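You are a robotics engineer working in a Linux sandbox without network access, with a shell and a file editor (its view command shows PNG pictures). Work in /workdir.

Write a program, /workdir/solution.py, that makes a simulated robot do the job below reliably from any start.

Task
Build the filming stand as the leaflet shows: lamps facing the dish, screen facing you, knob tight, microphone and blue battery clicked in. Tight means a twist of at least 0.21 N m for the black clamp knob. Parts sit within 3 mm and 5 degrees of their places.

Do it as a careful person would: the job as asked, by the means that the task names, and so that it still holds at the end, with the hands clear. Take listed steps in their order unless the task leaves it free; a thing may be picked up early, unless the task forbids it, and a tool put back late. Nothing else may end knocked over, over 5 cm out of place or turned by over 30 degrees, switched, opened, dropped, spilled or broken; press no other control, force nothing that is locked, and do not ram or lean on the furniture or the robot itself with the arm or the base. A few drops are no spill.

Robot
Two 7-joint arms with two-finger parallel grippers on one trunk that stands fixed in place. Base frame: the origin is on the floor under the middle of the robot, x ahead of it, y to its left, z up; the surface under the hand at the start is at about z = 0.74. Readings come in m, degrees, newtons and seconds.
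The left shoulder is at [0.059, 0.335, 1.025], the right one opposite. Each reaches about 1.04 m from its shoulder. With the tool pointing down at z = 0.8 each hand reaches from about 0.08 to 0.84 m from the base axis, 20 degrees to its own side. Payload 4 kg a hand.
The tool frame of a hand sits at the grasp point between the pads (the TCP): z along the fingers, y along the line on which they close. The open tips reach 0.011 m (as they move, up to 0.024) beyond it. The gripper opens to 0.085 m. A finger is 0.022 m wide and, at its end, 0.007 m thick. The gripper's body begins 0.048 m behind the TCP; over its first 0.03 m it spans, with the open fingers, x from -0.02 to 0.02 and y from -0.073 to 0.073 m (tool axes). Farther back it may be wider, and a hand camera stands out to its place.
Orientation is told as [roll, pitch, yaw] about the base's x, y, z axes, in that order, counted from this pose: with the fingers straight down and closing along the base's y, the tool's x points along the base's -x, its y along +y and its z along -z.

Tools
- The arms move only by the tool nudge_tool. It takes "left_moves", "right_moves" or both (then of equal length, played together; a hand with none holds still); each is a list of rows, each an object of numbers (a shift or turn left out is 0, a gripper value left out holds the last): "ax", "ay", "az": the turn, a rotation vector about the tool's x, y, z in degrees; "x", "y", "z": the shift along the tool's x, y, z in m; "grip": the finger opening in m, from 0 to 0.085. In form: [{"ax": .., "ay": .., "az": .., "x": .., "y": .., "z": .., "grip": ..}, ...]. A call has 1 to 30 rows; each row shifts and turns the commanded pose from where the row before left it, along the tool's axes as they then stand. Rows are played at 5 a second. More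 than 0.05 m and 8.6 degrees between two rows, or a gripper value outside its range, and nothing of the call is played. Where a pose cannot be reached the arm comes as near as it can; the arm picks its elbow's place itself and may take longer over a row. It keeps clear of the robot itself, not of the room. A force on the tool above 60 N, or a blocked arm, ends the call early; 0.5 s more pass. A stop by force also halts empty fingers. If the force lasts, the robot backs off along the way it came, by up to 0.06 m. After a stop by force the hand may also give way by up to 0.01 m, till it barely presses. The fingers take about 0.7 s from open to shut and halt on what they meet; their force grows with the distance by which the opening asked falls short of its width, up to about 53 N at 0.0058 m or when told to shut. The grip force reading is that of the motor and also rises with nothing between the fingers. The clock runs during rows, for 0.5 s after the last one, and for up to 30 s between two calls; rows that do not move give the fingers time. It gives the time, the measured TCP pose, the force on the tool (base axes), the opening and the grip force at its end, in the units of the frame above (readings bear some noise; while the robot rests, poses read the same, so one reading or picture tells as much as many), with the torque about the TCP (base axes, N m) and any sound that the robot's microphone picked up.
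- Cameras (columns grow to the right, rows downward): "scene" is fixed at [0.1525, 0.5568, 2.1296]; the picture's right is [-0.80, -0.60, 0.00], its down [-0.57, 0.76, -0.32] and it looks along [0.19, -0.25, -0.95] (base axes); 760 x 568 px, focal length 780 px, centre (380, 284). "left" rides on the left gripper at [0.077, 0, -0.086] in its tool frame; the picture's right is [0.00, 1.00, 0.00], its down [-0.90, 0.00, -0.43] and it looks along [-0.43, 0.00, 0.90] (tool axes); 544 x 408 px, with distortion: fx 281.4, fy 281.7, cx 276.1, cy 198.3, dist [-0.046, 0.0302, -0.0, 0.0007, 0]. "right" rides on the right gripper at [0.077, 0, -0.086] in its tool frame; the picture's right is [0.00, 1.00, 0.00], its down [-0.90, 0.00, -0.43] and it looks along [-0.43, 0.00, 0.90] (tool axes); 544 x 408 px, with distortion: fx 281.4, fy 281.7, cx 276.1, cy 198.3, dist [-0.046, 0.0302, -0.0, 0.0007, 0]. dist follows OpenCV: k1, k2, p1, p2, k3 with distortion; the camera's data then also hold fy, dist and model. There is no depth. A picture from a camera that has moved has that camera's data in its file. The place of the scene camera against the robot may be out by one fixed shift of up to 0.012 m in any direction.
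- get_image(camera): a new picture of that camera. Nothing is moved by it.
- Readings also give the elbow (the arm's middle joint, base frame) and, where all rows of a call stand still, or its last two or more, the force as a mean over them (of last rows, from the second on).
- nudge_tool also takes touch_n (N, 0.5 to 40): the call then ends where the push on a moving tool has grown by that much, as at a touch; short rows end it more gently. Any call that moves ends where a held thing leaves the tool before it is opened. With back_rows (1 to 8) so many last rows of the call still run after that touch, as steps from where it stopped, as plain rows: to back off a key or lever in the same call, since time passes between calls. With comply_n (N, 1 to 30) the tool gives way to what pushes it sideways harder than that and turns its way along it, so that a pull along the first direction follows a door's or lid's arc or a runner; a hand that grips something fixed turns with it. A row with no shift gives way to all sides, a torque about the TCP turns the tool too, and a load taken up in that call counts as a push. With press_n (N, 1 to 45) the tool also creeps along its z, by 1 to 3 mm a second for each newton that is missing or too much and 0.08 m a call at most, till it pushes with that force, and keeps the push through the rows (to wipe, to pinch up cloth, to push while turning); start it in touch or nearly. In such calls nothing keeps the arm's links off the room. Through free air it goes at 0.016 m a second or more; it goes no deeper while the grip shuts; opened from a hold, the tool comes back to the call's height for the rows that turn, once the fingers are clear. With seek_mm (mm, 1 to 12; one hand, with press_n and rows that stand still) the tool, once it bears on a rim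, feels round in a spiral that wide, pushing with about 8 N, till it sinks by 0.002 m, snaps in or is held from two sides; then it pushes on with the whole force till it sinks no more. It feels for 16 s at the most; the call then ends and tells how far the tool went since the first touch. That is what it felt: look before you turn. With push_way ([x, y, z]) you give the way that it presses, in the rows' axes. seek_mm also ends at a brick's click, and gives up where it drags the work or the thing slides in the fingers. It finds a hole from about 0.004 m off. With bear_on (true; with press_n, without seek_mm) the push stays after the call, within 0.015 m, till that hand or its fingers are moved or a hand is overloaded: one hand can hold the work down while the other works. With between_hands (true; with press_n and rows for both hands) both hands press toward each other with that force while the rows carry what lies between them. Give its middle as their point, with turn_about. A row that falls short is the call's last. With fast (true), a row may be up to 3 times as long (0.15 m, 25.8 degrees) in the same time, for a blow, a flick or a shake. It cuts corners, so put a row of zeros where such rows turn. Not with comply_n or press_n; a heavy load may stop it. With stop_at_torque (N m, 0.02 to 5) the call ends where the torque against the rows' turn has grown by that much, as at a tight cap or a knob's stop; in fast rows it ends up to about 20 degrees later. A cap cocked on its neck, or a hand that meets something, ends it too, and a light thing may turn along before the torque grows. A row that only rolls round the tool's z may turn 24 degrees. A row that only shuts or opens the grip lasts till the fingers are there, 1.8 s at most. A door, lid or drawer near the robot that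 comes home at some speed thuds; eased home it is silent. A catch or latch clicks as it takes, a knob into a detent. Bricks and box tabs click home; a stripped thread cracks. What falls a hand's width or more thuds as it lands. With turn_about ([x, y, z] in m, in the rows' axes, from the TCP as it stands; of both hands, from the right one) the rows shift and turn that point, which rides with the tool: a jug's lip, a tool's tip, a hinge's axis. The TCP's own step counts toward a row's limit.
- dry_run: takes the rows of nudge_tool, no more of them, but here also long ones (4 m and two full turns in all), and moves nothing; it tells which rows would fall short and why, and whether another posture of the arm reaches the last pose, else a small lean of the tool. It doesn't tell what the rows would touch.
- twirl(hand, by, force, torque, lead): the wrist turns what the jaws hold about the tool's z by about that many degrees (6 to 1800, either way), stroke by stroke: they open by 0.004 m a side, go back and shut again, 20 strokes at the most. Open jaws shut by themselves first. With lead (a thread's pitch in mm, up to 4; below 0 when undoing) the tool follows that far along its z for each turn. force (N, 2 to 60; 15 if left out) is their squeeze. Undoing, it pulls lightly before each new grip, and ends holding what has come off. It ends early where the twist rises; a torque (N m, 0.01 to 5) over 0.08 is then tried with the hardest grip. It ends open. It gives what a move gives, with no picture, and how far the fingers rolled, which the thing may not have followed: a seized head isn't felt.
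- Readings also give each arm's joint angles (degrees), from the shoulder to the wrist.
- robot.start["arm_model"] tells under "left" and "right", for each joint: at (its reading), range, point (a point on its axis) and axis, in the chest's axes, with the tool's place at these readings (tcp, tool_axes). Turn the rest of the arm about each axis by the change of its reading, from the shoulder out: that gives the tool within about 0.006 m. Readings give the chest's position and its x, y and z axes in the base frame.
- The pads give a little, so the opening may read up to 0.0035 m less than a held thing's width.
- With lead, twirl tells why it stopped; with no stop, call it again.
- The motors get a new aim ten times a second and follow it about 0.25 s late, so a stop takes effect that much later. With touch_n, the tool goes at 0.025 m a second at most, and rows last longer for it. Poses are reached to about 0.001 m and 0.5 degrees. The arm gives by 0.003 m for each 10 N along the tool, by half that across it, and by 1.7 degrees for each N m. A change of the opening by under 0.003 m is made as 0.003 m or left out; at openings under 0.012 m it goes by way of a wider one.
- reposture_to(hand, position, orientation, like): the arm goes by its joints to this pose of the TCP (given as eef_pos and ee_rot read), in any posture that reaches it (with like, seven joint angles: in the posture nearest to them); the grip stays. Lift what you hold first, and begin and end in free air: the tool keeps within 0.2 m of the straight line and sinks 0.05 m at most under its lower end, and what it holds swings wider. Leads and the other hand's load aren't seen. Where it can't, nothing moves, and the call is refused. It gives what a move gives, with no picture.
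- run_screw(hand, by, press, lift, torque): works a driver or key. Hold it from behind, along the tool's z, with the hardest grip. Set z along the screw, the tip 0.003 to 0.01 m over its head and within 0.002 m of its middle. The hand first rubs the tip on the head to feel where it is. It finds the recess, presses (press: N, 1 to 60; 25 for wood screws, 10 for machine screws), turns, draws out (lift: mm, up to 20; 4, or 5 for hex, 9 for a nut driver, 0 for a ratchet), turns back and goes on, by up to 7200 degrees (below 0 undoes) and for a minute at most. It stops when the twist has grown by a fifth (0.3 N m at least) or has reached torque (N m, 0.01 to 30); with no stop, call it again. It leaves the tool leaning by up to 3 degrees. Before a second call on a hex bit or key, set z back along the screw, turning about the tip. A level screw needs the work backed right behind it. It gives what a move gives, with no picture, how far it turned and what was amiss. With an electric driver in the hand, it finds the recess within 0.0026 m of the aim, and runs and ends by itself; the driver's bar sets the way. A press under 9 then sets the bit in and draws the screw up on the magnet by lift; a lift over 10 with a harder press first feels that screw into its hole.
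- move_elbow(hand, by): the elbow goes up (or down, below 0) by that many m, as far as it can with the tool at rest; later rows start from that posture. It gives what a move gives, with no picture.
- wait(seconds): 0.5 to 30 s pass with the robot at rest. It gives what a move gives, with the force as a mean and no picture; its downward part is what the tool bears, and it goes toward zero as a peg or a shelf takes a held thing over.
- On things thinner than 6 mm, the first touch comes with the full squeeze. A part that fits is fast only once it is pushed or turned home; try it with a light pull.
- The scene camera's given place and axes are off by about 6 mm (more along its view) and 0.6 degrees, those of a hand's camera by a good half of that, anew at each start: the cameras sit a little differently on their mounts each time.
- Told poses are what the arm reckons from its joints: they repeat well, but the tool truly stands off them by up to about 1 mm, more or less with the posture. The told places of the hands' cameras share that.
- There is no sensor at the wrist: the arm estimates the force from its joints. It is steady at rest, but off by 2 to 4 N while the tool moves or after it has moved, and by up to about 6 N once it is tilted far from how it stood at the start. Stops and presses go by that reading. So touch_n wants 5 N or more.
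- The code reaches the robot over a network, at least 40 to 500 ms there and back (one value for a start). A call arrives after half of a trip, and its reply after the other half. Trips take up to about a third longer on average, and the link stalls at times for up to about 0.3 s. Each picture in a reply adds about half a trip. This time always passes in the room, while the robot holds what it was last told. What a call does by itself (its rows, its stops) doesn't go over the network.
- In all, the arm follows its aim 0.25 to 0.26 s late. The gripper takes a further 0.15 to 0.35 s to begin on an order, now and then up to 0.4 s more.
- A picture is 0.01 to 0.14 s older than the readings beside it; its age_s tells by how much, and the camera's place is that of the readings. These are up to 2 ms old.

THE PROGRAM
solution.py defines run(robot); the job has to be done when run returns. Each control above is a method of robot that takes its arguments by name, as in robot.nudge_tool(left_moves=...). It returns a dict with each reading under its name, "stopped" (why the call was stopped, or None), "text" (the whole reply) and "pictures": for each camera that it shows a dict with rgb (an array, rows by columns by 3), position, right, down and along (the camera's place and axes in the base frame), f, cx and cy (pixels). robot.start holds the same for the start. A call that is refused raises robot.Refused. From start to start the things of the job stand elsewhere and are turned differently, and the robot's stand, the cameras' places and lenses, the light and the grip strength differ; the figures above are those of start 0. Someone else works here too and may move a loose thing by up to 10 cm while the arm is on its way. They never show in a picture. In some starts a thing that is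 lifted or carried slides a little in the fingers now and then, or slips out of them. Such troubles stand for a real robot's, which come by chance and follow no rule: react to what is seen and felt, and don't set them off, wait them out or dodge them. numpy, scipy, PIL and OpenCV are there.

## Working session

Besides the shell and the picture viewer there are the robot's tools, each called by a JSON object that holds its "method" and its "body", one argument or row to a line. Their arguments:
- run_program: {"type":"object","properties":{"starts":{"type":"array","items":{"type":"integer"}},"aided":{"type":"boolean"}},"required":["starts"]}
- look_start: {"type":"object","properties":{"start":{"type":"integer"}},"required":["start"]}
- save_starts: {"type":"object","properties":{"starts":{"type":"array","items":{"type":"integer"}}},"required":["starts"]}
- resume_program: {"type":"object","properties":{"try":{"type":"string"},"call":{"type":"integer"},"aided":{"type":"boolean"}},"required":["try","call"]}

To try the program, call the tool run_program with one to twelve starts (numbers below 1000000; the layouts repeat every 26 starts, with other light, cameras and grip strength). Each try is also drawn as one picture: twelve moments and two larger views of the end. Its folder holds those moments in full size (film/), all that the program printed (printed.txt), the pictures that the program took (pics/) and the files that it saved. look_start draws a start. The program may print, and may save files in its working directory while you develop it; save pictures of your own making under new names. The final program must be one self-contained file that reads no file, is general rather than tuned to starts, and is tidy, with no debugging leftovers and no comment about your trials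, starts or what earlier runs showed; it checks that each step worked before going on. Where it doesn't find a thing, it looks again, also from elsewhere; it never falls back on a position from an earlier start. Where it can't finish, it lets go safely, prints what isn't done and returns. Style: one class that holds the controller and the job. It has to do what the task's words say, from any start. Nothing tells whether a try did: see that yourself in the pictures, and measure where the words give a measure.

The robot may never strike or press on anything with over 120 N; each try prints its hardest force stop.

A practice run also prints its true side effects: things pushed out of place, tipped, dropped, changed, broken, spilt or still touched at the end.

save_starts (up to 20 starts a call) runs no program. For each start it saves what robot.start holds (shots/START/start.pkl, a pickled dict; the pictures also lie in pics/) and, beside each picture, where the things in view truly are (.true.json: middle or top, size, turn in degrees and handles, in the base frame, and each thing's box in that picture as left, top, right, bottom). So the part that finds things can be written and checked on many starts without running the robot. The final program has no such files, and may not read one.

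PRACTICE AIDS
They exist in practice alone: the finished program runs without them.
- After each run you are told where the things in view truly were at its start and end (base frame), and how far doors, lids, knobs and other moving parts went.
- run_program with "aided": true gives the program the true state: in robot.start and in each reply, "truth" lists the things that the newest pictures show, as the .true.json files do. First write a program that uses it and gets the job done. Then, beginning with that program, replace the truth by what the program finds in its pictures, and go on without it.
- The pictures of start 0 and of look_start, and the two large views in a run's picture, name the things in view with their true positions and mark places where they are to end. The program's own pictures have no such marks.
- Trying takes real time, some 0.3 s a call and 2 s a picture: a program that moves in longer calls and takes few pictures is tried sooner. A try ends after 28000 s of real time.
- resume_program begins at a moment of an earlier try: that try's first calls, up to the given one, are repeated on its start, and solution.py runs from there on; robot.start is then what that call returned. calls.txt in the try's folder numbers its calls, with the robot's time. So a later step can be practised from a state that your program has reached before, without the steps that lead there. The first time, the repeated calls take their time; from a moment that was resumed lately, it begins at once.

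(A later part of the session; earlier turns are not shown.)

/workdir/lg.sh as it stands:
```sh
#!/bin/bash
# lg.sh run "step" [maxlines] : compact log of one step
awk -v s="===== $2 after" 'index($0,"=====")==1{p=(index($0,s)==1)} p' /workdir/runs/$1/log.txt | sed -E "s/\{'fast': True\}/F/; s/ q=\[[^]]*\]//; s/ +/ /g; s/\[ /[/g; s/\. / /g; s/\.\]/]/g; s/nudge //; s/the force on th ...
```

```bash
cd /workdir && sed -n 1,440p src/e_job.py
```

```text
# ---------------------------------------------------------------------------------------------
# The job.
# ---------------------------------------------------------------------------------------------

def leaflet_step(name, kind, host, seat, depth, clicks=False, press=(0, 0)):
    """A part's seat in its host, how deep it goes in and where on its top it is pushed home (millimetres)."""
    top = SHAPES[kind].corners[:, 2].max()
    return Record(name=name, kind=kind, host=host, seat=seat, depth=depth * MM, clicks=clicks,
                  press=np.array([press[0] * MM, press[1] * MM, top]))


STEPS = [
    leaflet_step('reflector card', 'card', 'base', at(0, 26, 15), 14),
    leaflet_step('dish', 'dish', 'base', at(0, -30, 15), 4),
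    leaflet_step('monitor', 'monitor', 'base', at(-78, 72, 15), 20),
    leaflet_step('power bank', 'power bank', 'base', at(78, 72, 15), 20),
    leaflet_step('left stalk', 'stalk', 'base', at(-100, -30, 15), 25),
    leaflet_step('right stalk', 'stalk', 'base', at(100, -30, 15), 25),
    leaflet_step('left lamp', 'head', 'left stalk', at(3, 0, 70, 90), 20),
    leaflet_step('right lamp', 'head', 'right stalk', at(-3, 0, 70, -90), 20),
    leaflet_step('left diffuser', 'diffuser', 'left lamp', at(0, -12.65, 4.5), 45.5),
    leaflet_step('right diffuser', 'diffuser', 'right lamp', at(0, -12.65, 4.5), 45.5),
    leaflet_step('left lamp battery', 'yellow battery', 'left lamp', at(0, 5, 28), 22),
    leaflet_step('right lamp battery', 'yellow battery', 'right lamp', at(0, 5, 28), 22),
    leaflet_step('column', 'column', 'base', at(0, 70, 15), 50),
    leaflet_step('boom', 'boom', 'column', at(0, -32.5, 146), 24, press=(0, 50)),
    leaflet_step('knob', 'knob', 'boom', at(0, 32.5, 32), 8),
    leaflet_step('microphone', 'microphone', 'boom', at(0, 80.3, 18), 14, clicks=True),
    leaflet_step('camera', 'camera', 'boom', at(0, -67.5, 1.2), 18),
    leaflet_step('windshield', 'windshield', 'microphone', at(0, 0, 34), 26),
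    leaflet_step('blue battery', 'blue battery', 'camera', at(0, 0, 25), 22, clicks=True),
]
TRAYS = ('grey tray', 'beige tray')
HOLDERS = [('card', 'grey tray', at(-75, 35, 10)), ('monitor', 'grey tray', at(80, 35, 10)),
           ('column', 'grey tray', at(-105, 115, 10)), ('stalk', 'grey tray', at(-20, 115, 10)),
           ('stalk', 'grey tray', at(40, 115, 10)), ('diffuser', 'beige tray', at(-100, 110, 10)),
           ('diffuser', 'beige tray', at(-10, 110, 10))]
SEARCH_ORDER = ['boom', 'dish', 'windshield', 'yellow battery', 'blue battery', 'monitor', 'head', 'camera',
                'microphone', 'knob', 'card', 'power bank', 'diffuser', 'column', 'stalk']
KNOB_PITCH, KNOB_TWIST = 1.25, 0.36
FACING_YAW = -90

HANDS = ('left', 'right')
OTHER = {'left': 'right', 'right': 'left'}
SIDE = {'left': 1, 'right': -1}
EASY_POSTURES = {'left': [-38, 15, 0, 81, 0, 84, 126], 'right': [-22, 9, 0, 88, 0, 83, 118]}
ROOM = box_set([as_box(block(1100, 2400, 0, TABLE / MM, 750)), as_box(block(500, 1100, 0, 880, -80))])
WALL = box_set([as_box(block(2000, 200, 0, 2000, 500, -900))])  # counted from the middle of the work
LYING = spreads(1, 4, 4, 0.6)
SEATED = spreads(0.8, 1.5, 1.5, 0.3)


class StandBuilder:
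    """Drives the robot, keeps track of where everything is, and works through the leaflet."""

    def __init__(self, robot):
        self.robot, self.readings = robot, dict(robot.start)
        chest = pose(np.transpose(robot.start['chest axes']), robot.start['chest position'])
        self.arms = {hand: make_arm(robot.start['arm_model'][hand], chest) for hand in HANDS}
        self.tools = {hand: self.read_tool(hand) for hand in HANDS}
        self.told_mounts = {hand: [] for hand in HANDS}
        self.corrections = {hand: np.eye(4) for hand in HANDS}
        self.furniture, self.parts, self.built, self.held = {}, [], {}, {}
        self.unseen = box_set([as_box(block(900, 2000, 0, 975, 700))])
        self.edge, self.middle = None, 0.1

    # ----- The robot's state ------------------------------------------------------------------

    def read_tool(self, hand):
        roll, pitch, yaw = self.readings[f'{hand}_ee_rot']
        return pose(tool_rotation(yaw, pitch, roll), self.readings[f'{hand}_eef_pos'])

    def set_tool(self, hand, tool):
        self.tools[hand] = tool
        if hand in self.held:
            self.held[hand].pose = tool @ inverse(self.held[hand].grasp.pose)

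    def joints(self, hand):
        return np.array(self.readings[f'{hand}_joint angles'], float)

    def opening(self, hand):
        return float(np.clip(self.readings[f'{hand}_width'], 0, OPEN))

    def call(self, control, **arguments):
        try:
            reply = getattr(self.robot, control)(**arguments)
        except self.robot.Refused as refusal:
            raise RuntimeError(f'{control} was refused: {refusal}') from refusal
        self.readings.update(reply)
        for hand in HANDS:
            self.set_tool(hand, self.read_tool(hand))
        return reply

    def check_hold(self, hand):
        """Raises if the hand should hold a part and its fingers have shut further than that allows."""
        part = self.held.get(hand)
        if part and self.opening(hand) < max(0.3 * part.grasp.width, part.grasp.width - 0.008):
            del self.held[hand]
            part.doubtful = True
            raise RuntimeError(f'the {part.kind} slipped out of the {hand} hand')

    # ----- What stands where --------------------------------------------------------------------

    def things(self, *without):
        everything = [*self.furniture.values(), *self.parts]
        return [thing for thing in everything if thing.pose is not None and not any(thing is other for other in without)]

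    def known(self, *without):
        return [(thing.shape, thing.pose) for thing in self.things(*without)]

    def scenery(self, *without):
        """The boxes of the ground (table and plates) and of everything that stands on it."""
        ground, others = [ROOM], [self.unseen, placed(WALL, pose(position=self.middle * EY))]
        for thing in self.things(*without):
            boxes = placed(thing.shape.hull, thing.pose)
            plates = int(thing.shape.floor > 0)
            ground.append(some(boxes, slice(plates)))
            others.append(some(boxes, slice(plates, None)))
        return joined(ground), joined(others)

    def arm_boxes(self, hand):
        frames = limb_frames(self.arms[hand], self.joints(hand)[None])[0]
        return joined([placed(hand_boxes(self.opening(hand)), self.tools[hand]), *map(placed, LIMBS, frames)])

    def obstacles(self, hand):
        return joined([*self.scenery(self.held.get(hand)), self.arm_boxes(OTHER[hand])])

    def body(self, hand):
        """The boxes of the hand and of what it holds, in the tool frame."""
        part = self.held.get(hand)
        return loaded_hand(part.shape, part.grasp) if part else hand_boxes(self.opening(hand))

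    def add_part(self, kind, t):
        self.parts.append(Record(kind=kind, shape=SHAPES[kind], pose=t, doubtful=t is None, grasp=None))
        return self.parts[-1]

    def is_loose(self, part):
        return not any(part is other for other in [*self.built.values(), *self.held.values()])

    def move_stand(self, name, t):
        """Notes a new pose for a built part; whatever is built on it goes along."""
        change = t @ inverse(self.built[name].pose)
        for step in STEPS:
            if step.host == name and step.name in self.built:
                self.move_stand(step.name, change @ self.built[step.name].pose)
        self.built[name].pose = t

    # ----- Moving -----------------------------------------------------------------------------

    def play(self, hand, rows, **options):
        """Plays rows for one hand and tells why they were stopped, if they were."""
        stopped = None
        while rows and not stopped:
            stopped = self.call('nudge_tool', **{f'{hand}_moves': rows[:30]}, **options)['stopped']
            rows = rows[30:]
        self.check_hold(hand)
        return stopped

    def shift_to(self, hand, goal, step=0.02, opening=None):
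        """A short straight move through free air."""
        rows = [] if opening is None else [{'grip': opening}]
        stopped = self.play(hand, rows + rows_along(self.tools[hand], straight_way(self.tools[hand], goal, step, 6)) + [{}])
        if stopped:
            raise RuntimeError(f'the {hand} hand was stopped: {stopped}')

    def feel_to(self, hand, goal, force=8):
        """A slow straight move that ends at a touch; tells by how much it fell short."""
        self.play(hand, rows_along(self.tools[hand], straight_way(self.tools[hand], goal, 0.004, 1.5)), touch_n=force)
        return np.linalg.norm(goal[:3, 3] - self.tools[hand][:3, 3])

    def grip(self, hand, opening):
        self.call('nudge_tool', **{f'{hand}_moves': [{'grip': opening}, {}]})

    def let_go(self, hand):
        part = self.held.pop(hand)
        self.grip(hand, best_opening(part.grasp.width, self.tools[hand], self.scenery(part)[1]))

    def rise(self, hand, least=0.03):
        """Goes straight up until the hand and its load are clear of everything."""
        goal = cleared(self.body(hand), self.tools[hand], joined(self.scenery(self.held.get(hand))), least)
        self.shift_to(hand, goal, 0.012 if hand in self.held else 0.025)

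    def route(self, hand, goal):
        return plan_route(self.arms[hand], self.joints(hand), self.tools[hand], goal, self.body(hand), self.obstacles(hand))

    def follow(self, hand, route):
        loaded = hand in self.held
        pace, rows = (0.04, 8.2) if loaded else (0.07, 17), []
        for start, end, long_way in route.legs:
            if np.abs(start - end).max() > 1e-6:
                rows += rows_along(start, straight_way(start, end, *pace, long_way)) + [{}]
        stopped = self.play(hand, rows + [{}], fast=not loaded)
        miss = inverse(route.legs[-1][1]) @ self.tools[hand]
        if stopped or np.linalg.norm(miss[:3, 3]) > 0.012 or angle_of(miss) > 6:
            raise RuntimeError(f'the {hand} hand did not arrive: {stopped or "it fell short"}')
        if elbow_swivel(self.arms[hand], self.joints(hand)) > 28:
            self.call('move_elbow', hand=hand, by=0.3)

    def travel(self, hand, goal):
        """Takes the hand to a pose clear of things, by way of its resting posture if need be."""
        route = self.route(hand, goal)
        if route is None:
            self.unwind(hand)
            route = self.route(hand, goal)
        if route is None:
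            raise RuntimeError(f'there is no way for the {hand} hand')
        self.follow(hand, route)

    def unwind(self, hand):
        """Brings the arm back to an easy posture at its side."""
        route = self.route(hand, self.rest_pose(hand))
        if route:
            self.follow(hand, route)
        else:
            self.shift_to(hand, shifted(self.tools[hand], max(1.1 - self.tools[hand][2, 3], 0) * EZ), 0.03)
        self.call('reposture_to', hand=hand, position=self.rest_pose(hand)[:3, 3].tolist(),
                  orientation=[0, 0, 90 * SIDE[hand]], like=EASY_POSTURES[hand])
        self.check_hold(hand)

    def rest_pose(self, hand):
        return pose(tool_rotation(90 * SIDE[hand]), (0.41, self.middle + 0.53 * SIDE[hand], 1.07))

    def rest(self, hand):
        if np.linalg.norm(self.tools[hand][:3, 3] - self.rest_pose(hand)[:3, 3]) > 0.03:
            self.travel(hand, self.rest_pose(hand))

    # ----- Looking ----------------------------------------------------------------------------

    def view_of(self, hand, picture):
        told = camera_pose(picture)
        self.told_mounts[hand].append(inverse(self.read_tool(hand)) @ told)
        mount = np.median(self.told_mounts[hand], 0)
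        self.set_tool(hand, told @ inverse(pose(Rotation.from_matrix(mount[:3, :3]).as_matrix(), mount[:3, 3])))
        fingers = placed(joined([finger_boxes(self.opening(hand)), link_boxes(self.opening(hand))]), self.tools[hand])
        return make_view(picture, hand, self.tools[hand], joined([fingers, self.arm_boxes(OTHER[hand])]), self.corrections[hand])

    def look(self, hand):
        return self.view_of(hand, self.robot.get_image(camera=hand)['pictures'][hand])

    def look_at(self, hand, target, distance, sight=-EZ, yaw=None):
        """A list with a view of a point, taken roughly along `sight`; empty if there is no way to take one."""
        if self.opening(hand) < OPEN - 0.005:
            self.grip(hand, OPEN)
        tools = np.concatenate([viewpoints(target, distance * more) for more in (1, 1.25)])
        like = self.tools[hand][:3, :3] if yaw is None else tool_rotation(yaw, -10)
        costs = (0.7 * strain(self.arms[hand], tools) + (angle_between(tools[:, :3, :3] @ SIGHT, sight) / 14) ** 2
                 + (angle_of(like.T @ tools[:, :3, :3]) / (70 if yaw is None else 20)) ** 2 + 2 * (np.arange(len(tools)) >= len(STANCES)))
        order = np.argsort(costs)[:min(np.isfinite(costs).sum(), 400)]
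        for k in order[box_gaps(hand_boxes(OPEN), tools[order], self.obstacles(hand)) > 0.021][:12]:
            route = self.route(hand, tools[k])
            if route:
                self.follow(hand, route)
                return [self.look(hand)]
        return []

    def look_round(self, target, distance, count=3, slant=28):
        """Views of a point from several sides, by the hand on its side."""
        hand = 'left' if target[1] > 0.02 else 'right'
        self.rest(OTHER[hand])
        ways = turn(EZ, CHANCE.uniform(-20, 20) + (np.arange(count) - (count - 1) / 2) * 270 / count) @ turn(EY, -slant) @ -EZ
        return [view for way in ways for view in self.look_at(hand, target, distance, way)]

    def survey(self, offset=0):
        """Views of both trays, of the table round them and of the base."""
        views = []
        for hand, tray in zip(HANDS, (self.furniture['grey tray'], self.furniture['beige tray'])):
            self.rest(OTHER[hand])
            for k in range(4):
                yaw = SIDE[hand] * (25 + 85 * k + offset)
                for side in (-1, 1) if k < 2 else (1, -1):
                    views += self.look_at(hand, tray.pose[:3, 3] + 0.02 * EX + side * 0.14 * turn(EZ, yaw) @ EX, 0.35, yaw=yaw)
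                if k < 3:
                    views += self.look_at(hand, self.built['base'].pose[:3, 3], 0.3, yaw=yaw + 20 * SIDE[hand])
        return views

    def work_area(self):
        """Two corners of the part of the table where the kit may lie."""
        trays = np.array([self.furniture[name].pose[:2, 3] for name in TRAYS])
        return np.array([self.edge, trays[:, 1].min() - 0.36]), trays.max(0) + (0.33, 0.33)

    def find_furniture(self):
        """Finds the trays, the base and the leaflet from high above, and returns the views."""
        views = [self.view_of(hand, self.robot.start['pictures'][hand]) for hand in HANDS]
        for yaw, pitch, out in ((25, 0, 0.2), (15, -25, 0.22), (70, -10, 0.3), (25, 10, 0.4)):
            for hand in HANDS:
                wrist = pose(tool_rotation(SIDE[hand] * yaw, pitch), (0.45, 0.05 + SIDE[hand] * out, 1.42))
                self.travel(hand, wrist @ at(z=310))
                views.append(self.look(hand))
            if len(views) < 6:
                continue
            for name in ('beige tray', 'grey tray', 'base', 'leaflet'):
                if name not in self.furniture and (name != 'leaflet' or len(self.furniture) == 3):
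                    middle = np.mean([thing.pose[:2, 3] for thing in self.things()] or [0], 0)
                    t = (search_leaflet(views, self.known(), middle + (0.26, 0)) if name == 'leaflet'
                         else search_board(SHAPES[name], views, self.known(), (0.3, -0.7), (0.95, 0.8)))
                    if t is not None:
                        self.furniture[name] = Record(kind=name, shape=SHAPES[name], pose=t, doubtful=False, grasp=None)
            if len(self.furniture) == 4:
                self.built['base'] = self.furniture['base']
                self.middle = np.mean([self.furniture[name].pose[1, 3] for name in TRAYS])
                return views
        raise RuntimeError('the trays, the base and the leaflet were not all found')

    def find_everything(self):
        """Surveys the table, calibrates the cameras on the trays and the base, and finds the parts."""
        views = self.find_furniture()
        expected = [(kind, self.furniture[tray].pose @ place) for kind, tray, place in HOLDERS]
        self.unseen = joined([box_set([as_box(block(900, 2000, 0, 865, 700))])] + [placed(SHAPES[kind].hull, t) for kind, t in expected])
        views += self.survey()
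        calibrate(views, [self.furniture[name] for name in ('base', 'grey tray', 'beige tray')], self.corrections, self.known()[3:])
        leaflet, middle = self.furniture['leaflet'], self.built['base'].pose[:3, 3]
        again = search_leaflet(views, self.known(leaflet), leaflet.pose[:2, 3])
        leaflet.pose = leaflet.pose if again is None else again
        self.edge = table_edge(views, (0.2, middle[1] - 0.45), (middle[0], middle[1] + 0.45))
        for kind, tray, place in HOLDERS:
            shape, t = SHAPES[kind], self.furniture[tray].pose @ place
            guesses = scattered(shape, np.array([t, t @ at(yaw=180)]), 100, 0.002, ANYHOW)
            found = best_of(shape, fits_from(shape, guesses, best_views(views, apply(t, shape.middle), 8), self.known(), MM, belief=spreads(1, 3, 2, 0.2)))
            self.add_part(kind, found.pose if is_plausible(found) and pose_distances(shape, found.pose[None], t)[0] < 2.1 * shape.radius else None)
        for kind in SEARCH_ORDER:
            while sum(part.kind == kind for part in self.parts) < sum(step.kind == kind for step in STEPS):
                self.add_part(kind, None)
        missing = sorted((part for part in self.parts if part.pose is None), key=lambda part: SEARCH_ORDER.index(part.kind))
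        results = [self.find_in(part, views, *self.work_area()) for part in missing]
        self.unseen = box_set([])
        for part, found in zip(missing, results):
            if found and not self.is_settled(part, found):
                self.look_closer(part)

    def find_in(self, part, views, low, high):
        """Searches the views for a part between two corners of the table, and notes what comes of it."""
        found = search(part.shape, views, self.known(part), [*low, TABLE + 0.007], [*high, TABLE + 0.007 + min(1.7 * part.shape.radius, 0.09)])
        part.pose, part.doubtful = found and found.pose, not found
        return found

    @staticmethod
    def is_settled(part, found):
        return is_certain(found) and found.lead > 0.25

    def look_closer(self, part):
        """Makes sure of a part's pose from near by."""
        middle = apply(part.pose, part.shape.middle)
        views = self.look_round(middle, 0.17 + part.shape.radius, slant=33)
        if len(views) > 1:
            found = fit_at(part.shape, middle, views, self.known(part))
            again = judged(part.shape, fitted(part.shape, part.pose, views, self.known(part)), views, self.known(part))
            found = max((found, again), key=lambda result: result.evidence)
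            good = is_plausible(found) and found.edges > 0.42 and not is_buried(part.shape, found.pose, self.known(part))
            part.pose, part.doubtful = found.pose if good else None, not good

    def find_again(self, part):
        """Looks for a part that isn't where it was thought to be: first near there, then on the whole table."""
        for attempt in range(0 if part.pose is not None else 1, 3):
            if attempt == 0:
                middle = apply(part.pose, part.shape.middle) * (1, 1, 0) + TABLE * EZ
                part.pose = None
                views = self.look_round(middle, 0.32, 4, 22)
                area = np.maximum(middle[:2] - 0.2, self.work_area()[0]), middle[:2] + 0.2
            else:
                views, area = self.survey(25 * attempt), self.work_area()
            found = self.find_in(part, views, *area)
            if found and not self.is_settled(part, found):
                self.look_closer(part)
            if not part.doubtful:
                return
        raise RuntimeError(f'the {part.kind} is nowhere to be seen')

    def see_held(self, hand, view):
        """Measures how the held part sits between the pads."""
        part, tool = self.held[hand], self.tools[hand]
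        axes = tool[:3, :3]
        freedom = np.diag([0.0, 1, 0, 1, 0, 1]) @ np.kron(np.eye(2), axes.T)
        belief = spreads(2 if part.kind == 'dish' else 0.5, 2, 1.2, 0.4, axes[:, [2, 0, 1]])
        found = refitted(part.shape, part.pose, [view], self.known(part), belief, 0.008, freedom, apply(tool, 0.01 * EZ))
        if found.edges < 0.25:
            raise RuntimeError(f'the {part.kind} does not sit in the hand as it should')
        part.pose, part.grasp.pose = found.pose, inverse(found.pose) @ tool

    def see_stand(self, view, host):
        """Measures the base, and the built part that is to take the next one."""
        for name in dict.fromkeys(('base', host)):
            thing = self.built[name]
            belief, freedom = (spreads(0.02, 1, 2, 0.02), ON_TABLE) if name == 'base' else (SEATED, np.diag([0.2, 0.2, 0.3, 1, 1, 0]))
            found = refitted(thing.shape, thing.pose, [view], self.known(thing), belief, 0.003, freedom)
            if found.edges > 0.3 and found.due > 100:
                self.move_stand(name, found.pose)
            elif found.due > 500 and name == 'base':
                thing.doubtful = True
                raise RuntimeError('the base is not where it was')

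    def find_base_again(self):
        base = self.built['base']
        middle = base.pose[:3, 3]
        views = self.look_round(middle, 0.36, 3, 22)
        others = [(thing.shape, thing.pose) for thing in self.things() if self.is_loose(thing)]
        guesses = scattered(base.shape, base.pose[None], 3000, 0.05, np.diag([0, 0, 0.6, 1, 1, 0]))
        found = best_of(base.shape, fits_from(base.shape, guesses, views, others, 0.015, ON_TABLE, STANDING))
        if found.edges < 0.35:
            raise RuntimeError('the base was not found again')
        self.move_stand('base', found.pose)
        base.doubtful = False

    # ----- Planning how to take a part ------------------------------------------------------------

    def can_go(self, hand, part, grasp, tools, obstacles, loaded=False):
        """Whether an arm can come down on each of the tool poses in turn, holding the part from the first on."""
        arm, joints, now = self.arms[hand], self.joints(hand), self.tools[hand]
        carrying = loaded_hand(part.shape, grasp)
        for tool in tools:
            about = obstacles if loaded else joined([obstacles, placed(part.shape.hull, tool @ inverse(grasp.pose))])
            body = carrying if loaded else hand_boxes(OPEN)
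            above, after = cleared(body, tool, about), cleared(carrying, tool, obstacles)
            route = plan_route(arm, joints, now, above, body, about)
            down = straight_way(above, tool, 0.01)
            if route is None or box_gaps(hand_boxes(min(grasp.width + PLAY, OPEN)), down, obstacles).min() < 0.5 * MM:
                return False
            track = followed(arm, route.joints, np.concatenate([down[::3], straight_way(tool, after, 0.03)]))
            if track is None:
                return False
            joints, now, loaded = track[-1], after, True
        return True

    def plan_transfer(self, part, goals, extra, usable=None, without=()):
        """How to get a part to one of the goal poses: with one hand, or by passing it to the other; or None."""
        grasps, (ground, others) = grasps_of(part.kind), self.scenery(part, *without)
        obstacles, starts = joined([ground, others]), part.pose[None]
        if part.shape.folds == ROUND:
            level = np.cross(EZ, part.pose[:3, 2]) + 1e-6 * EY
            starts = nearest_alike(part.shape, part.pose, pose(np.stack([np.cross(level, part.pose[:3, 2]), level, part.pose[:3, 2]], 1))) @ part.shape.symmetries
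        picks = grasp_options(self.arms, grasps, starts, ground, others, 70, 45)
        if not any(np.isfinite(costs).any() for costs in picks.costs.values()):
            return None
        places = grasp_options(self.arms, grasps, goals, ground, others, 62, 28)
        for hand in HANDS:
            picks.costs[hand] += grasps.cost[:, None] + 0.4 * (angle_of(inverse(self.tools[hand]) @ picks.tools) / 180) ** 2
            places.costs[hand] += extra + (0 if usable is None else np.where(usable, 0, np.inf)[:, None])
        passing = None
        for _ in range(40):
```

```bash
cd /workdir && sed -n 441,883p src/e_job.py
```

```text
            totals = {hand: picks.costs[hand].min(1) + places.costs[hand].min(1) for hand in HANDS}
            hand = min(HANDS, key=lambda h: totals[h].min())
            g = np.argmin(totals[hand])
            if totals[hand][g] > 7 and passing is None:
                passing = self.plan_passing(part, grasps, starts, goals, picks, places, obstacles) or False
            if not np.isfinite(totals[hand][g]) or (passing and passing.cost < totals[hand][g]):
                break
            s, grasp = np.argmin(picks.costs[hand][g]), chosen(grasps, g)
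            p = np.argmin(places.costs[hand][g] + 0.6 * (angle_of(inverse(starts[s]) @ goals) / 180) ** 2)
            if self.can_go(hand, part, grasp, [picks.tools[g, s], places.tools[g, p]], obstacles):
                return Record(cost=totals[hand][g], hand=hand, grasp=grasp, start=starts[s], goal=goals[p], second=None)
            failed, k = (places, p) if self.can_go(hand, part, grasp, [picks.tools[g, s]], obstacles) else (picks, s)
            apart = inverse(failed.tools[g, k]) @ failed.tools
            failed.costs[hand][(angle_of(apart) < 10) & (np.linalg.norm(apart[..., :3, 3], axis=-1) < 0.012)] = np.inf
        return passing or None

    def plan_passing(self, part, grasps, starts, goals, picks, places, obstacles):
        """A plan in which one hand lifts the part and the other takes it over in the air, or None."""
        pairs = [(cost, giver, a, b) for giver in HANDS
                 for cost, a, b in passing_pairs(grasps, picks.costs[giver].min(1), places.costs[OTHER[giver]].min(1) + grasps.cost)]
        for cost, giver, a, b in sorted(pairs)[:10]:
            taker, first, second = OTHER[giver], chosen(grasps, a), chosen(grasps, b)
            s, p = np.argmin(picks.costs[giver][a]), np.argmin(places.costs[taker][b])
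            for meeting in meeting_poses(self.arms, {giver: first, taker: second}, part.shape, obstacles)[:4]:
                if (self.can_go(giver, part, first, [picks.tools[a, s], meeting @ first.pose], obstacles)
                        and self.can_go(taker, part, second, [meeting @ second.pose, places.tools[b, p]], obstacles)):
                    return Record(cost=cost + 4, hand=giver, grasp=first, start=starts[s], goal=goals[p], second=second, meeting=meeting)
        return None

    def spare_places(self, part, most=30):
        """Poses in which the part would lie flat on a free patch of a tray, and what each costs."""
        grid = grid_between((-0.12, -0.12, 0), (0.12, 0.12, 0), (0.03, 0.03, 1)).reshape(-1, 3)
        spots = np.vstack([apply(self.furniture[name].pose, grid + SHAPES[name].floor * EZ) for name in TRAYS])
        r = turn(EZ, np.arange(0, 360, 30)) @ levelled(part.shape, part.pose)
        lying = pose(r, -((part.shape.corners - part.shape.middle) @ r[0, 2]).min() * EZ - r @ part.shape.middle)
        goals = shifted(lying, spots[:, None]).reshape(-1, 4, 4)
        gaps = box_gaps(part.shape.hull, goals, self.scenery(part)[1], 0.05)
        middles = np.repeat(spots, len(r), 0)
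        rim = np.tile(np.repeat(np.abs(grid).max(1), len(r)), 2) + 0.8 * part.shape.radius - 0.13
        costs = (((0.05 - gaps) / 0.02) ** 2 + (np.maximum(rim, 0) / 0.02) ** 2
                 + 3 * np.linalg.norm(middles - part.pose[:3, 3], axis=1)
                 + (np.maximum(0.24 - np.abs(middles[:, 1] - self.built['base'].pose[1, 3]), 0) / 0.03) ** 2)
        best = np.argsort(np.where(gaps > 0.01, costs, np.inf))[:min(np.sum(gaps > 0.01), most)]
        return goals[best], costs[best]

    # ----- Taking, passing and putting down -------------------------------------------------------

    def close_on(self, hand, part, grasp):
        """Shuts the fingers on a part and notes how it is held."""
        self.grip(hand, max(grasp.width - 0.003, 0) if grasp.edgewise else 0)
        if not max(0.3 * grasp.width, grasp.width - 0.006) < self.opening(hand) < grasp.width + 0.005:
            self.grip(hand, min(grasp.width + 0.016, OPEN))
            raise RuntimeError(f'the {hand} hand did not get hold of the {part.kind}')
        short = (inverse(part.pose @ grasp.pose) @ self.tools[hand])[:3, 3] * (1, 0, 1)
        part.grasp = Record(**{**vars(grasp), 'pose': grasp.pose @ pose(position=short)})
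        self.held[hand] = part

    def take(self, hand, part, grasp):
        """Looks at a part from above, comes down round it and grips it."""
        self.rest(OTHER[hand])
        if self.opening(hand) < OPEN - 0.005:
            self.grip(hand, OPEN)
        above = cleared(hand_boxes(OPEN), part.pose @ grasp.pose, joined(self.scenery()))
        self.travel(hand, above)
        view, part.doubtful = self.look(hand), True
        belief, freedom = (STANDING, ON_TABLE) if part.shape.floor else (LYING, np.diag([0.2, 0.2, 1, 1, 1, 0]))
        found = refitted(part.shape, part.pose, [view], self.known(part), belief, 0.003, freedom)
        if found.edges < 0.33 or found.colours < 0.25 or found.moved > 0.008:
            raise RuntimeError(f'the {part.kind} is not as it was')
        part.pose = found.pose
        tool = part.pose @ grasp.pose
        opening = best_opening(grasp.width, tool, self.scenery(part)[1])
        self.shift_to(hand, shifted(tool, (above[2, 3] - tool[2, 3]) * EZ), opening=opening)
        if self.feel_to(hand, tool) > 0.004:
            raise RuntimeError(f'the {hand} hand met something on its way down to the {part.kind}')
        self.close_on(hand, part, grasp)
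        part.doubtful = False

    def pass_over(self, giver, plan):
        """Holds the part out, and lets the other hand take it."""
        part, taker = self.held[giver], OTHER[giver]
        self.travel(giver, plan.meeting @ part.grasp.pose)
        self.see_held(giver, self.look(giver))
        back = pose(position=-0.06 * EZ)
        if self.opening(taker) < OPEN - 0.005:
            self.grip(taker, OPEN)
        self.travel(taker, part.pose @ plan.second.pose @ back)
        found = refitted(part.shape, part.pose, [self.look(taker)], self.known(part), spreads(1, 1, 1.2, 1.2), 0.002, ANYHOW)
        if found.edges > 0.3:
            part.grasp.pose = inverse(found.pose) @ self.tools[giver]
            part.pose = found.pose
        tool = part.pose @ plan.second.pose
        self.shift_to(taker, tool @ back, opening=min(plan.second.width + 0.014, OPEN))
        if self.feel_to(taker, tool) > 0.004:
            raise RuntimeError(f'the {taker} hand could not reach round the {part.kind}')
        self.check_hold(giver)
        width = part.grasp.width
        self.close_on(taker, part, plan.second)
        del self.held[giver]
        self.grip(giver, min(width + 0.014, OPEN))
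        self.shift_to(giver, self.tools[giver] @ back, 0.012)
        self.check_hold(taker)
        self.rest(giver)

    def fetch(self, part, plan):
        """Carries out a plan as far as holding the part in the hand that is to place it, and returns that hand."""
        part.pose = plan.start
        self.take(plan.hand, part, plan.grasp)
        self.rise(plan.hand)
        if plan.second is None:
            return plan.hand
        self.pass_over(plan.hand, plan)
        return OTHER[plan.hand]

    def put_down(self, hand, goal):
        part = self.held[hand]
        self.travel(hand, cleared(self.body(hand), goal @ part.grasp.pose, joined(self.scenery(part))))
        self.feel_to(hand, shifted(goal @ part.grasp.pose, -0.012 * EZ), 6)
        self.let_go(hand)
        part.doubtful = True
        self.rise(hand, 0.05)

    def set_aside(self, part, plan=None):
        """Takes a part that is in the way, or lies badly, to a free patch of a tray."""
        plan = plan or self.plan_transfer(part, *self.spare_places(part))
        if plan is None:
            raise RuntimeError(f'the {part.kind} is in the way and cannot be moved')
        self.put_down(self.fetch(part, plan), plan.goal)
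        self.find_again(part)

    def free_hand(self, hand):
        """After a trouble: puts down what the hand holds, or else opens it, and takes it clear."""
        part = self.held.get(hand)
        if part and part.shape.floor:
            self.let_go(hand)
            part.doubtful = True
        elif part:
            self.rise(hand, 0.01)
            goals, extra = self.spare_places(part)
            grasp = Record(**{name: np.array([value]) for name, value in vars(part.grasp).items()})
            options = grasp_options({hand: self.arms[hand]}, grasp, goals, *self.scenery(part), 85, 45)
            costs, obstacles = options.costs[hand][0] + extra, joined(self.scenery(part))
            for k in np.argsort(costs)[:12]:
                if np.isfinite(costs[k]) and self.can_go(hand, part, part.grasp, [options.tools[0, k]], obstacles, True):
                    return self.put_down(hand, goals[k])
            return self.put_down(hand, shifted(part.pose, apply(goals[0], part.shape.middle) - apply(part.pose, part.shape.middle)))
        if box_gaps(self.body(hand), self.tools[hand], joined(self.scenery()))[0] < 0.015:
            self.rise(hand)

    # ----- The leaflet's steps --------------------------------------------------------------------

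    def place_base(self):
        """Slides the base within easy reach and turns its front to the robot."""
        base = self.built['base']
        trays = [self.furniture[name].pose[:3, 3] for name in TRAYS]
        while True:
            amiss = wrapped(FACING_YAW - heading(base.pose[:3, 0]))
            target = np.array([max(self.edge + 0.112, min(base.pose[0, 3], 0.52)), np.mean(trays, 0)[1]])
            if abs(amiss) < 10 and base.pose[0, 3] < target[0] + 0.025:
                return
            hand, grasp, way, blocking = self.plan_base(target, amiss)
            if not blocking:
                break
            self.set_aside(blocking[0])
        self.take(hand, base, grasp)
        tools = way @ base.grasp.pose
        tools[:, 2, 3] += 0.0005 * angle_between(way[:, :3, 2], EZ)
        path = np.concatenate([straight_way(a, b, 0.008, 3) for a, b in zip([self.tools[hand], *tools], tools)])
        self.play(hand, rows_along(self.tools[hand], path) + [{}, {}])
        self.let_go(hand)
        base.pose = pose(turn(EZ, heading(base.pose[:3, 0])), [*base.pose[:2, 3], TABLE])
        self.rise(hand, 0.05)
        self.find_base_again()
        if abs(wrapped(FACING_YAW - heading(base.pose[:3, 0]))) > 10 or base.pose[0, 3] > target[0] + 0.025:
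            raise RuntimeError('the base did not come all the way')

    def plan_base(self, target, amiss):
        """The hand, the grasp and the way for the base, and the loose parts that lie in that way."""
        base, grasps = self.built['base'], grasps_of('base')
        fixed = joined(placed(thing.shape.hull, thing.pose) for thing in self.furniture.values() if thing is not base)
        loose = [part for part in self.parts if part.pose is not None]
        boxes = [placed(part.shape.hull, part.pose) for part in loose]
        swings = [amiss, amiss - 360 * np.sign(amiss)] if abs(amiss) > 150 else [amiss]
        ways = sorted((base_way(base.pose, target, by, base.shape.hull, fixed, joined(boxes), self.edge) for by in swings), key=lambda way: way[0])
        ground, others = self.scenery(base)
        grasps = chosen(grasps, (grasps.cost < 0.4) & (grasps.pose[:, 2, 2] < -0.8))
        for _, way in ways:
            options = grasp_options(self.arms, grasps, way[::3], ground, joined([others, some(placed(base.shape.hull, base.pose), [])]), 45, 25)
            costs = np.array([options.costs[hand].mean(1) + 3 * grasps.cost + 0.5 * np.abs(grasps.pose[:, 0, 1]) for hand in HANDS])
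            costs[:, box_gaps(hand_boxes(0.045), grasps.pose, some(base.shape.hull, [0, 2, 3, 4])) < 0.003] = np.inf
            for h, g in zip(*np.unravel_index(np.argsort(costs, None)[:40], costs.shape)):
                hand, grasp = HANDS[h], chosen(grasps, g)
                above = shifted(base.pose @ grasp.pose, 0.06 * EZ)
                route = np.isfinite(costs[h, g]) and plan_route(self.arms[hand], self.joints(hand), self.tools[hand], above, hand_boxes(OPEN), joined(self.scenery()))
                if route and followed(self.arms[hand], route.joints, np.concatenate([[base.pose], way]) @ grasp.pose) is not None:
                    gaps = [box_gaps(base.shape.hull, np.concatenate([[base.pose], way]), one) for one in boxes]
                    return hand, grasp, way, [part for part, gap in zip(loose, gaps) if gap[1:].min() < min(MM, gap[0] - 2 * MM)]
        raise RuntimeError('there is no way to move the base')

    def seat_of(self, step):
        return self.built[step.host].pose @ step.seat

    def height_over_seat(self, part, step):
        """How far the part stands above its seat; infinite if it isn't in line with it."""
        local = inverse(self.seat_of(step)) @ nearest_alike(part.shape, part.pose, self.seat_of(step))
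        return local[2, 3] if np.linalg.norm(local[:2, 3]) < 0.005 and angle_of(local) < 9 else np.inf

    def plan_step(self, step, detours=3):
        """The loose part that is the easiest to bring to the step's seat, and the plan; clears the way if need be."""
        parts = [part for part in self.parts if part.kind == step.kind and self.is_loose(part)]
        goals = self.seat_of(step) @ SHAPES[step.kind].symmetries
        extra, usable = np.zeros(len(goals)), None
        if step.kind == 'knob':
            poses = grasps_of('knob').pose
            usable = (poses[:, 2, 2] < -0.999) & (np.linalg.norm(poses[:, :2, 3], axis=1) < MM)
        elif step.depth > 0.012:
            goals = np.concatenate([goals, shifted(goals, (step.depth - 0.009) * EZ)])
            extra = np.r_[extra, extra + 1.5]
        planner = functools.partial(self.plan_transfer, goals=goals, extra=extra, usable=usable)
        seen = [part for part in parts if not part.doubtful]
        plans = sorted(((planner(part), part) for part in seen), key=lambda item: item[0].cost if item[0] else np.inf)
        for plan, part in plans:
            if plan and (plan.cost < 12 or detours == 0):
                return part, plan
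            relay = detours and self.plan_relay(part, planner, plan.cost - 5 if plan else np.inf)
            if relay:
                self.set_aside(part, relay)
                return self.plan_step(step, detours - 1)
            if plan:
                return part, plan
        for part in seen if detours else ():
            near = [other for other in self.parts if other is not part and other.pose is not None and self.is_loose(other)]
            near.sort(key=lambda other: box_gaps(other.shape.hull, other.pose, placed(part.shape.hull, part.pose), 0.1)[0])
            for other in near[:3]:
                if planner(part, without=[other]) or self.plan_transfer(part, *self.spare_places(part), without=[other]):
                    self.set_aside(other)
                    return self.plan_step(step, detours - 1)
        for part in parts:
            part.doubtful = True
        raise RuntimeError(f'there is no way to take a {step.kind} to its place')

    def plan_relay(self, part, planner, most):
        """A plan that lays the part down where the planner then finds a cheaper way for it, or None."""
        goals, extra = self.spare_places(part, 600)
        was, best = part.pose, None
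        for goal in best_distinct(part.shape, goals, -extra, 0.08, 12):
            first = self.plan_transfer(part, goal[None], 0)
            part.pose = goal
            then = first and planner(part)
            part.pose = was
            if then and first.cost + then.cost < most:
                best, most = first, first.cost + then.cost
            if most < 9:
                break
        return best

    def hover_pose(self, hand, step, goal):
        """A tool pose over the seat from which the camera sees the host past the held part."""
        part, host = self.held[hand], self.built[step.host]
        obstacles, body = joined(self.scenery(part)), self.body(hand)
        above = cleared(body, goal @ part.grasp.pose, obstacles, step.depth + 0.015)
        back = unit(-above[:3, 0] * (1, 1, 0))
        mouth = apply(host.pose, host.shape.points)
        mouth = mouth[np.argsort(np.linalg.norm(mouth - apply(self.seat_of(step), step.depth * EZ), axis=1))[:80]]
        best, least = above, np.inf
        for shift, lift in itertools.product((0, 0.015, 0.03, 0.045), (0, 0.02)):
            tool = shifted(above, shift * back + lift * EZ)
            screens = placed(joined([placed(part.shape.hull, inverse(part.grasp.pose)), finger_boxes(part.grasp.width)]), tool)
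            cost = boxes_hide(screens, apply(tool, MOUNT[:3, 3]), mouth).mean() + 6 * (shift + lift)
            if cost < least and box_gaps(body, tool, obstacles)[0] > 0.012 and strain(self.arms[hand], tool) < strain(self.arms[hand], above) + 1:
                best, least = tool, cost
        return best

    def aim(self, hand, step, goal):
        """Looks at the held part and at its host, and returns the part's seat as it now shows."""
        view = self.look(hand)
        self.see_held(hand, view)
        self.see_stand(view, step.host)
        return nearest_alike(self.held[hand].shape, self.seat_of(step), goal)

    def insert(self, hand, step, goal):
        """Lowers the held part into its seat, as deep as the fingers may go, and returns how far above it it stands."""
        part = self.held[hand]
        for attempt in range(3):
            self.travel(hand, self.hover_pose(hand, step, goal))
            goal = self.aim(hand, step, goal)
            up = goal[:3, 2]
            tool = goal @ part.grasp.pose
            self.shift_to(hand, shifted(tool, (self.tools[hand][:3, 3] - tool[:3, 3]) @ up * up))
            self.feel_to(hand, shifted(tool, (step.depth + 0.005) * up))
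            goal = self.aim(hand, step, goal)
            tool, up = goal @ part.grasp.pose, goal[:3, 2]
            heights = np.arange(0, max(step.depth - 0.005, MM), MM)
            free = np.isfinite(crowding(np.full(len(heights), part.grasp.width), shifted(tool, heights[:, None] * up), *self.scenery(part)))
            if not free.any() and step.kind != 'knob':
                raise RuntimeError(f'the {part.kind} sits too badly in the hand')
            lowest = heights[np.argmax(free)]
            self.shift_to(hand, shifted(tool, (step.depth + 0.003) * up))
            height = self.press_in(hand, step, tool, up, lowest)
            if height < step.depth - 0.004 or step.depth < 0.01:
                return height
            self.rise(hand, 0.015)
        raise RuntimeError(f'the {part.kind} does not go into its seat')

    def press_in(self, hand, step, tool, up, lowest):
        """Goes down until the part bears, and feels round for the hole if it bears on the rim."""
        def height():
            return (self.tools[hand][:3, 3] - tool[:3, 3]) @ up

        def lower(force):
            self.feel_to(hand, shifted(self.tools[hand], (lowest - (0.002 if lowest == 0 else 0) - height()) * up), force)

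        lower(6)
        if step.depth > 0.01 and height() > step.depth - 0.004:
            self.play(hand, [{}], press_n=10, seek_mm=3, push_way=(-up @ self.tools[hand][:3, :3]).tolist())
        if step.depth > 0.01 and lowest + 0.002 < height() < step.depth - 0.001:
            lower(10)
        return height()

    def tighten(self, hand):
        """Screws the knob down until the twist has risen to what is asked."""
        knob = self.held.pop(hand)
        knob.doubtful, start = True, self.tools[hand][2, 3]
        for _ in range(6):
            reply = self.call('twirl', hand=hand, by=1800, force=20, torque=KNOB_TWIST, lead=KNOB_PITCH)
            if reply['stopped']:
                break
        knob.pose = shifted(knob.pose, (self.tools[hand][2, 3] - start) * EZ)
        if 'torque asked' not in str(reply['stopped']):
            raise RuntimeError(f'the knob did not get tight: {reply["stopped"]}')

    def push_home(self, hand, part, step):
        """Pushes on the part's top with the shut fingertips; tells whether it clicked, and how high it then stands."""
        seat = self.seat_of(step)
        top = apply(part.pose, step.press) if not part.shape.reversible else apply(nearest_alike(part.shape, part.pose, seat), step.press)
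        yaws = heading(seat[:3, 1]) + np.arange(0, 360, 180 if step.kind in ('head', 'camera') else 30)
        yaw, pitch = np.array(list(itertools.product(yaws, (0, -12, 12, -24, 24)))).T
        r = tool_rotation(yaw, pitch)
        tools = pose(r, top - r @ (tip_reach(0) * EZ) - 0.009 * np.sign(-r[:, 2, :1] * (pitch != 0)[:, None]) * r[:, :, 0])
        costs = (strain(self.arms[hand], shifted(tools, 0.02 * EZ)) + (pitch / 12) ** 2 + (angle_of(inverse(self.tools[hand]) @ tools) / 150) ** 2
                 + crowding(np.zeros(len(tools)), shifted(tools, (self.height_over_seat(part, step) + MM) * -EZ), *self.scenery(part)))
        self.grip(hand, 0)
        for k in np.argsort(costs)[:8]:
            route = np.isfinite(costs[k]) and self.route(hand, shifted(tools[k], 0.02 * EZ))
            if route:
                break
        else:
            raise RuntimeError(f'there is no way to push on the {part.kind}')
        self.follow(hand, route)
        self.shift_to(hand, shifted(tools[k], 0.012 * EZ))
        way, was = (-EZ @ tools[k][:3, :3]).tolist(), self.height_over_seat(part, step)
        self.feel_to(hand, shifted(tools[k], -(was + 0.004) * EZ), 8)
        clicked = 'click' in str(self.readings.get('heard'))
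        for force in (20, 32, 45) if step.clicks else (14,):
            if not clicked:
                self.play(hand, [{}] * 8, press_n=force, push_way=way)
                clicked = 'click' in str(self.readings.get('heard'))
        height = was + self.tools[hand][2, 3] - tools[k][2, 3]
        self.shift_to(hand, shifted(self.tools[hand], 0.045 * EZ), 0.012)
        return clicked, height

    def see_seated(self, hand, part, step):
        """Looks at a part that has just been let go of, and returns how far above its seat it stands."""
        seat = self.seat_of(step)
        if self.opening(hand) < OPEN - 0.005 and box_gaps(hand_boxes(OPEN), self.tools[hand], self.obstacles(hand))[0] > 0.008:
            self.grip(hand, OPEN)
        view, others = self.look(hand), self.known(part)
        self.see_stand(view, step.host)
        seat = self.seat_of(step)
        poses = seat @ pose(position=np.arange(0, step.depth, 0.003)[:, None] * EZ)
        poses = poses[np.unique([0, np.argmax(pose_scores(part.shape, poses, [view], MM).sum(0))])]
        results = [judged(part.shape, fitted(part.shape, t, [view], others, spreads(1.5, 2, 0.7, 1), 3, about=t[:3, 3]), [view], others) for t in poses]
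        found = results[-1] if results[-1].evidence > 1.15 * results[0].evidence + 5 else results[0]
        if found.edges < 0.3 or found.colours < 0.25:
            raise RuntimeError(f'the {part.kind} does not show in its seat')
        part.pose = found.pose
        return self.height_over_seat(part, step)

    def fit_part(self, step):
        """One step of the leaflet: fetches the part, puts it in, pushes it home and checks it."""
        part, plan = self.plan_step(step)
        hand = self.fetch(part, plan)
        self.insert(hand, step, plan.goal)
        if step.kind == 'knob':
            self.tighten(hand)
        else:
            self.let_go(hand)
        part.doubtful = True
        self.rise(hand, 0.04)
        self.finish_part(hand, part, step)

    def finish_part(self, hand, part, step):
        height = self.see_seated(hand, part, step)
        if step.kind not in ('dish', 'knob') and np.isfinite(height) and (step.clicks or height > 0.002):
            clicked, _ = self.push_home(hand, part, step)
            height = self.see_seated(hand, part, step)
            if step.clicks and not clicked and height > 0.0015:
                raise RuntimeError(f'the {part.kind} did not click in')
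        if height > (0.005 if step.kind == 'dish' else 0.003):
            raise RuntimeError(f'the {part.kind} is not home')
        part.pose, part.doubtful = shifted(part.pose, -height * EZ), False
        self.built[step.name] = part

    def persist(self, name, action, kind=None):
        """Tries an action a few times, freeing the hands and looking again after each trouble."""
        for attempt in range(6):
            try:
                for hand in HANDS if attempt else ():
                    self.free_hand(hand)
                if self.built['base'].doubtful:
                    self.find_base_again()
                for part in self.parts:
                    if part.doubtful and self.is_loose(part) and (part.kind == kind or part.pose is not None):
                        self.find_again(part)
                return action()
            except RuntimeError as trouble:
                print(f'{name}: {trouble}')
        raise RuntimeError(f'gave up on the {name}')

    def build(self):
        self.find_everything()
        self.persist('base', self.place_base)
        for step in STEPS:
            if step.name not in self.built:
                self.persist(step.name, functools.partial(self.fit_part, step), step.kind)

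    def run(self):
        try:
            self.build()
        except RuntimeError as trouble:
            print(trouble)
        for hand in HANDS:
            try:
                self.free_hand(hand)
                self.rest(hand)
            except RuntimeError as trouble:
                print(trouble)
        undone = [step.name for step in STEPS if step.name not in self.built]
        print('Not done: ' + ', '.join(undone) if undone else 'The filming stand is built.')


def run(robot):
    StandBuilder(robot).run()
```

```bash
cd /workdir && ls runs/015_start30 runs/015_start30/film | head -60; grep -E '^=====|^ *!!' runs/015_start30/log.txt | cut -c1-150; ./lg.sh 015_start30 base 40
```

```text
runs/015_start30:
calls.txt
ck_base.pkl
ck_boom.pkl
ck_column.pkl
ck_dish.pkl
ck_end.pkl
ck_knob.pkl
ck_left_diffuser.pkl
ck_left_lamp.pkl
ck_left_lamp_battery.pkl
ck_left_stalk.pkl
ck_microphone.pkl
ck_monitor.pkl
ck_power_bank.pkl
ck_reflector_card.pkl
ck_right_diffuser.pkl
ck_right_lamp.pkl
ck_right_lamp_battery.pkl
ck_right_stalk.pkl
film
film.png
log.txt
ov
pics
printed.txt
solution.py

runs/015_start30/film:
00_0s.png
01_31s.png
02_69s.png
03_123s.png
04_161s.png
05_206s.png
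06_285s.png
07_354s.png
08_444s.png
09_548s.png
10_823s.png
11_941s.png
===== base after call 65 t=125 real=125
!! base: the base did not come all the way
===== reflector card after call 99 t=196 real=182
===== dish after call 119 t=230 real=215
===== monitor after call 135 t=256 real=238
===== power bank after call 153 t=285 real=264
===== left stalk after call 170 t=311 real=287
===== right stalk after call 187 t=338 real=313
===== left lamp after call 205 t=370 real=347
!! left lamp: the head is not as it was
===== right lamp after call 233 t=412 real=398
!! right lamp: the head is not as it was
===== left diffuser after call 261 t=456 real=448
!! left diffuser: the diffuser is not as it was
===== right diffuser after call 296 t=512 real=508
!! right diffuser: the diffuser is not as it was
===== left lamp battery after call 330 t=566 real=561
!! left lamp battery: the yellow battery is not as it was
===== right lamp battery after call 359 t=628 real=631
!! right lamp battery: the yellow battery is not as it was
===== column after call 388 t=675 real=672
===== boom after call 406 t=706 real=701
===== knob after call 423 t=736 real=730
===== microphone after call 442 t=941 real=983
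===== base after call 65 real=125
> place_base
 > plan_base [0.47 0.02] -92.1776
 < plan_base cpu=0.7 [4]
 > take right base@[471.4 0.4 740.1][0.1 0 2.2] grasp([0 70 57.6][180 0 180] w=30 c=0.2)
 #66 l n=7 F p=[411.3 507.7 1069.2] r=[0 0 90] F=[0.4 -1.5 1.4] w=85.1 
 #67 r n=12 F p=[468.3 70.4 828.2] r=[0 0 2] F=[1.3 0.9 0.3] w=85.1 
 #68 move_ r n=0 {'by': 0.3} p=[468.8 69.7 828.6] r=[0 0 2] F=[1 0 0.1] w=85.1 right hand out of reach, approached as far as the arm can: row 1
 ~ 0069_001_take_base d=[0.6 0.3 0 ][0 0 0] due=3261 e=0.76 c=0.91
 #70 r n=3 p=[469.5 70.2 827.3] r=[0 0 2] F=[1.2 0.4 0 ] w=52.5 
 #71 r n=8 {t8} p=[469.1 70 797.8] r=[0 0 2] F=[0.8 0 1.7] w=52.5 
 #72 r n=2 p=[469.1 69.7 797.7] r=[0 0 2] F=[0.7 0.4 1.9] w=30.4 
 #73 r n=30 p=[546 24.3 821.3] r=[7 0 -53] F=[8.1 1.9 -7.3] w=35.5 
 #74 r n=21 p=[545.3 -21.4 808.2] r=[1 0 -88] F=[0.4 0.1 10.3] w=38.1 
 #75 r n=2 p=[545.1 -20.9 808.2] r=[1 0 -88] F=[0.3 1.4 1.5] w=51.8 
 #76 r n=4 p=[542 -23.1 848.5] r=[0 0 -90] F=[0 0.3 0.7] w=51.8 
 > find_base_again
 #77 r n=2 p=[542 -23.1 848.3] r=[0 0 -90] F=[0 0.3 0.6] w=85.1 
 #78 r n=5 F p=[465.1 18.9 1002.6] r=[0 -10 -75] F=[2.1 0.2 0.9] w=85.1 
 #80 r n=4 F p=[441 -73 999.2] r=[12 5 -60] F=[1.3 2 1.3] w=85.1 
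 #82 r n=5 F p=[516.3 -172.4 956.9] r=[0 35 -75] F=[2.7 1.5 1.2] w=85.1 
!! base: the base did not come all the way
> free_hand left
> free_hand right
> place_base
 > plan_base [0.48 0.02] -25.8511
 < plan_base cpu=0.1 [4]
 > take left base@[483.7 -59.6 740 ][0 0 -64.1] grasp([0 70 57.6][180 0 0] w=30 c=0.2)
 #84 r n=8 F p=[409.4 -552.5 1071.8] r=[0 0 -90] F=[1.1 0.5 1.7] w=85.1 
 #85 l n=11 F p=[546.4 -30.6 829.1] r=[0 0 116] F=[0 -2.7 1.1] w=85.1 
 ~ 0086_002_take_base d=[0 0.8 0 ][0 0 0] due=3329 e=0.83 c=0.75
 #87 l n=3 p=[546 -28.4 827.7] r=[0 0 116] F=[-2.1 -2.2 2.3] w=52.5 
 #88 l n=8 {t8} p=[545.9 -30.1 797.1] r=[0 0 116] F=[0.6 0.3 1.9] w=52.5 
 #89 l n=2 p=[546.1 -30 797.3] r=[0 0 116] F=[0.4 0.7 1.9] w=30.4 
 #90 l n=29 p=[550.4 -24.8 799.1] r=[0 0 92] F=[-6.7 -1.5 2.8] w=32.3 
 #91 l n=2 p=[550.4 -24.6 799.2] r=[0 0 92] F=[-1.4 -1.2 0.4] w=52.8 
 #92 l n=4 p=[553.2 -24.4 848 ] r=[0 0 90] F=[-1.9 0.7 0.1] w=52.8 
 > find_base_again
 #93 l n=11 F p=[409.8 505.7 1071.7] r=[0 0 90] F=[-1.5 -1.8 2.6] w=52.8 
 #94 r n=11 F p=[481.8 17.9 1002.3] r=[0 -10 -90] F=[0.5 0.2 2.5] w=85.1 
```

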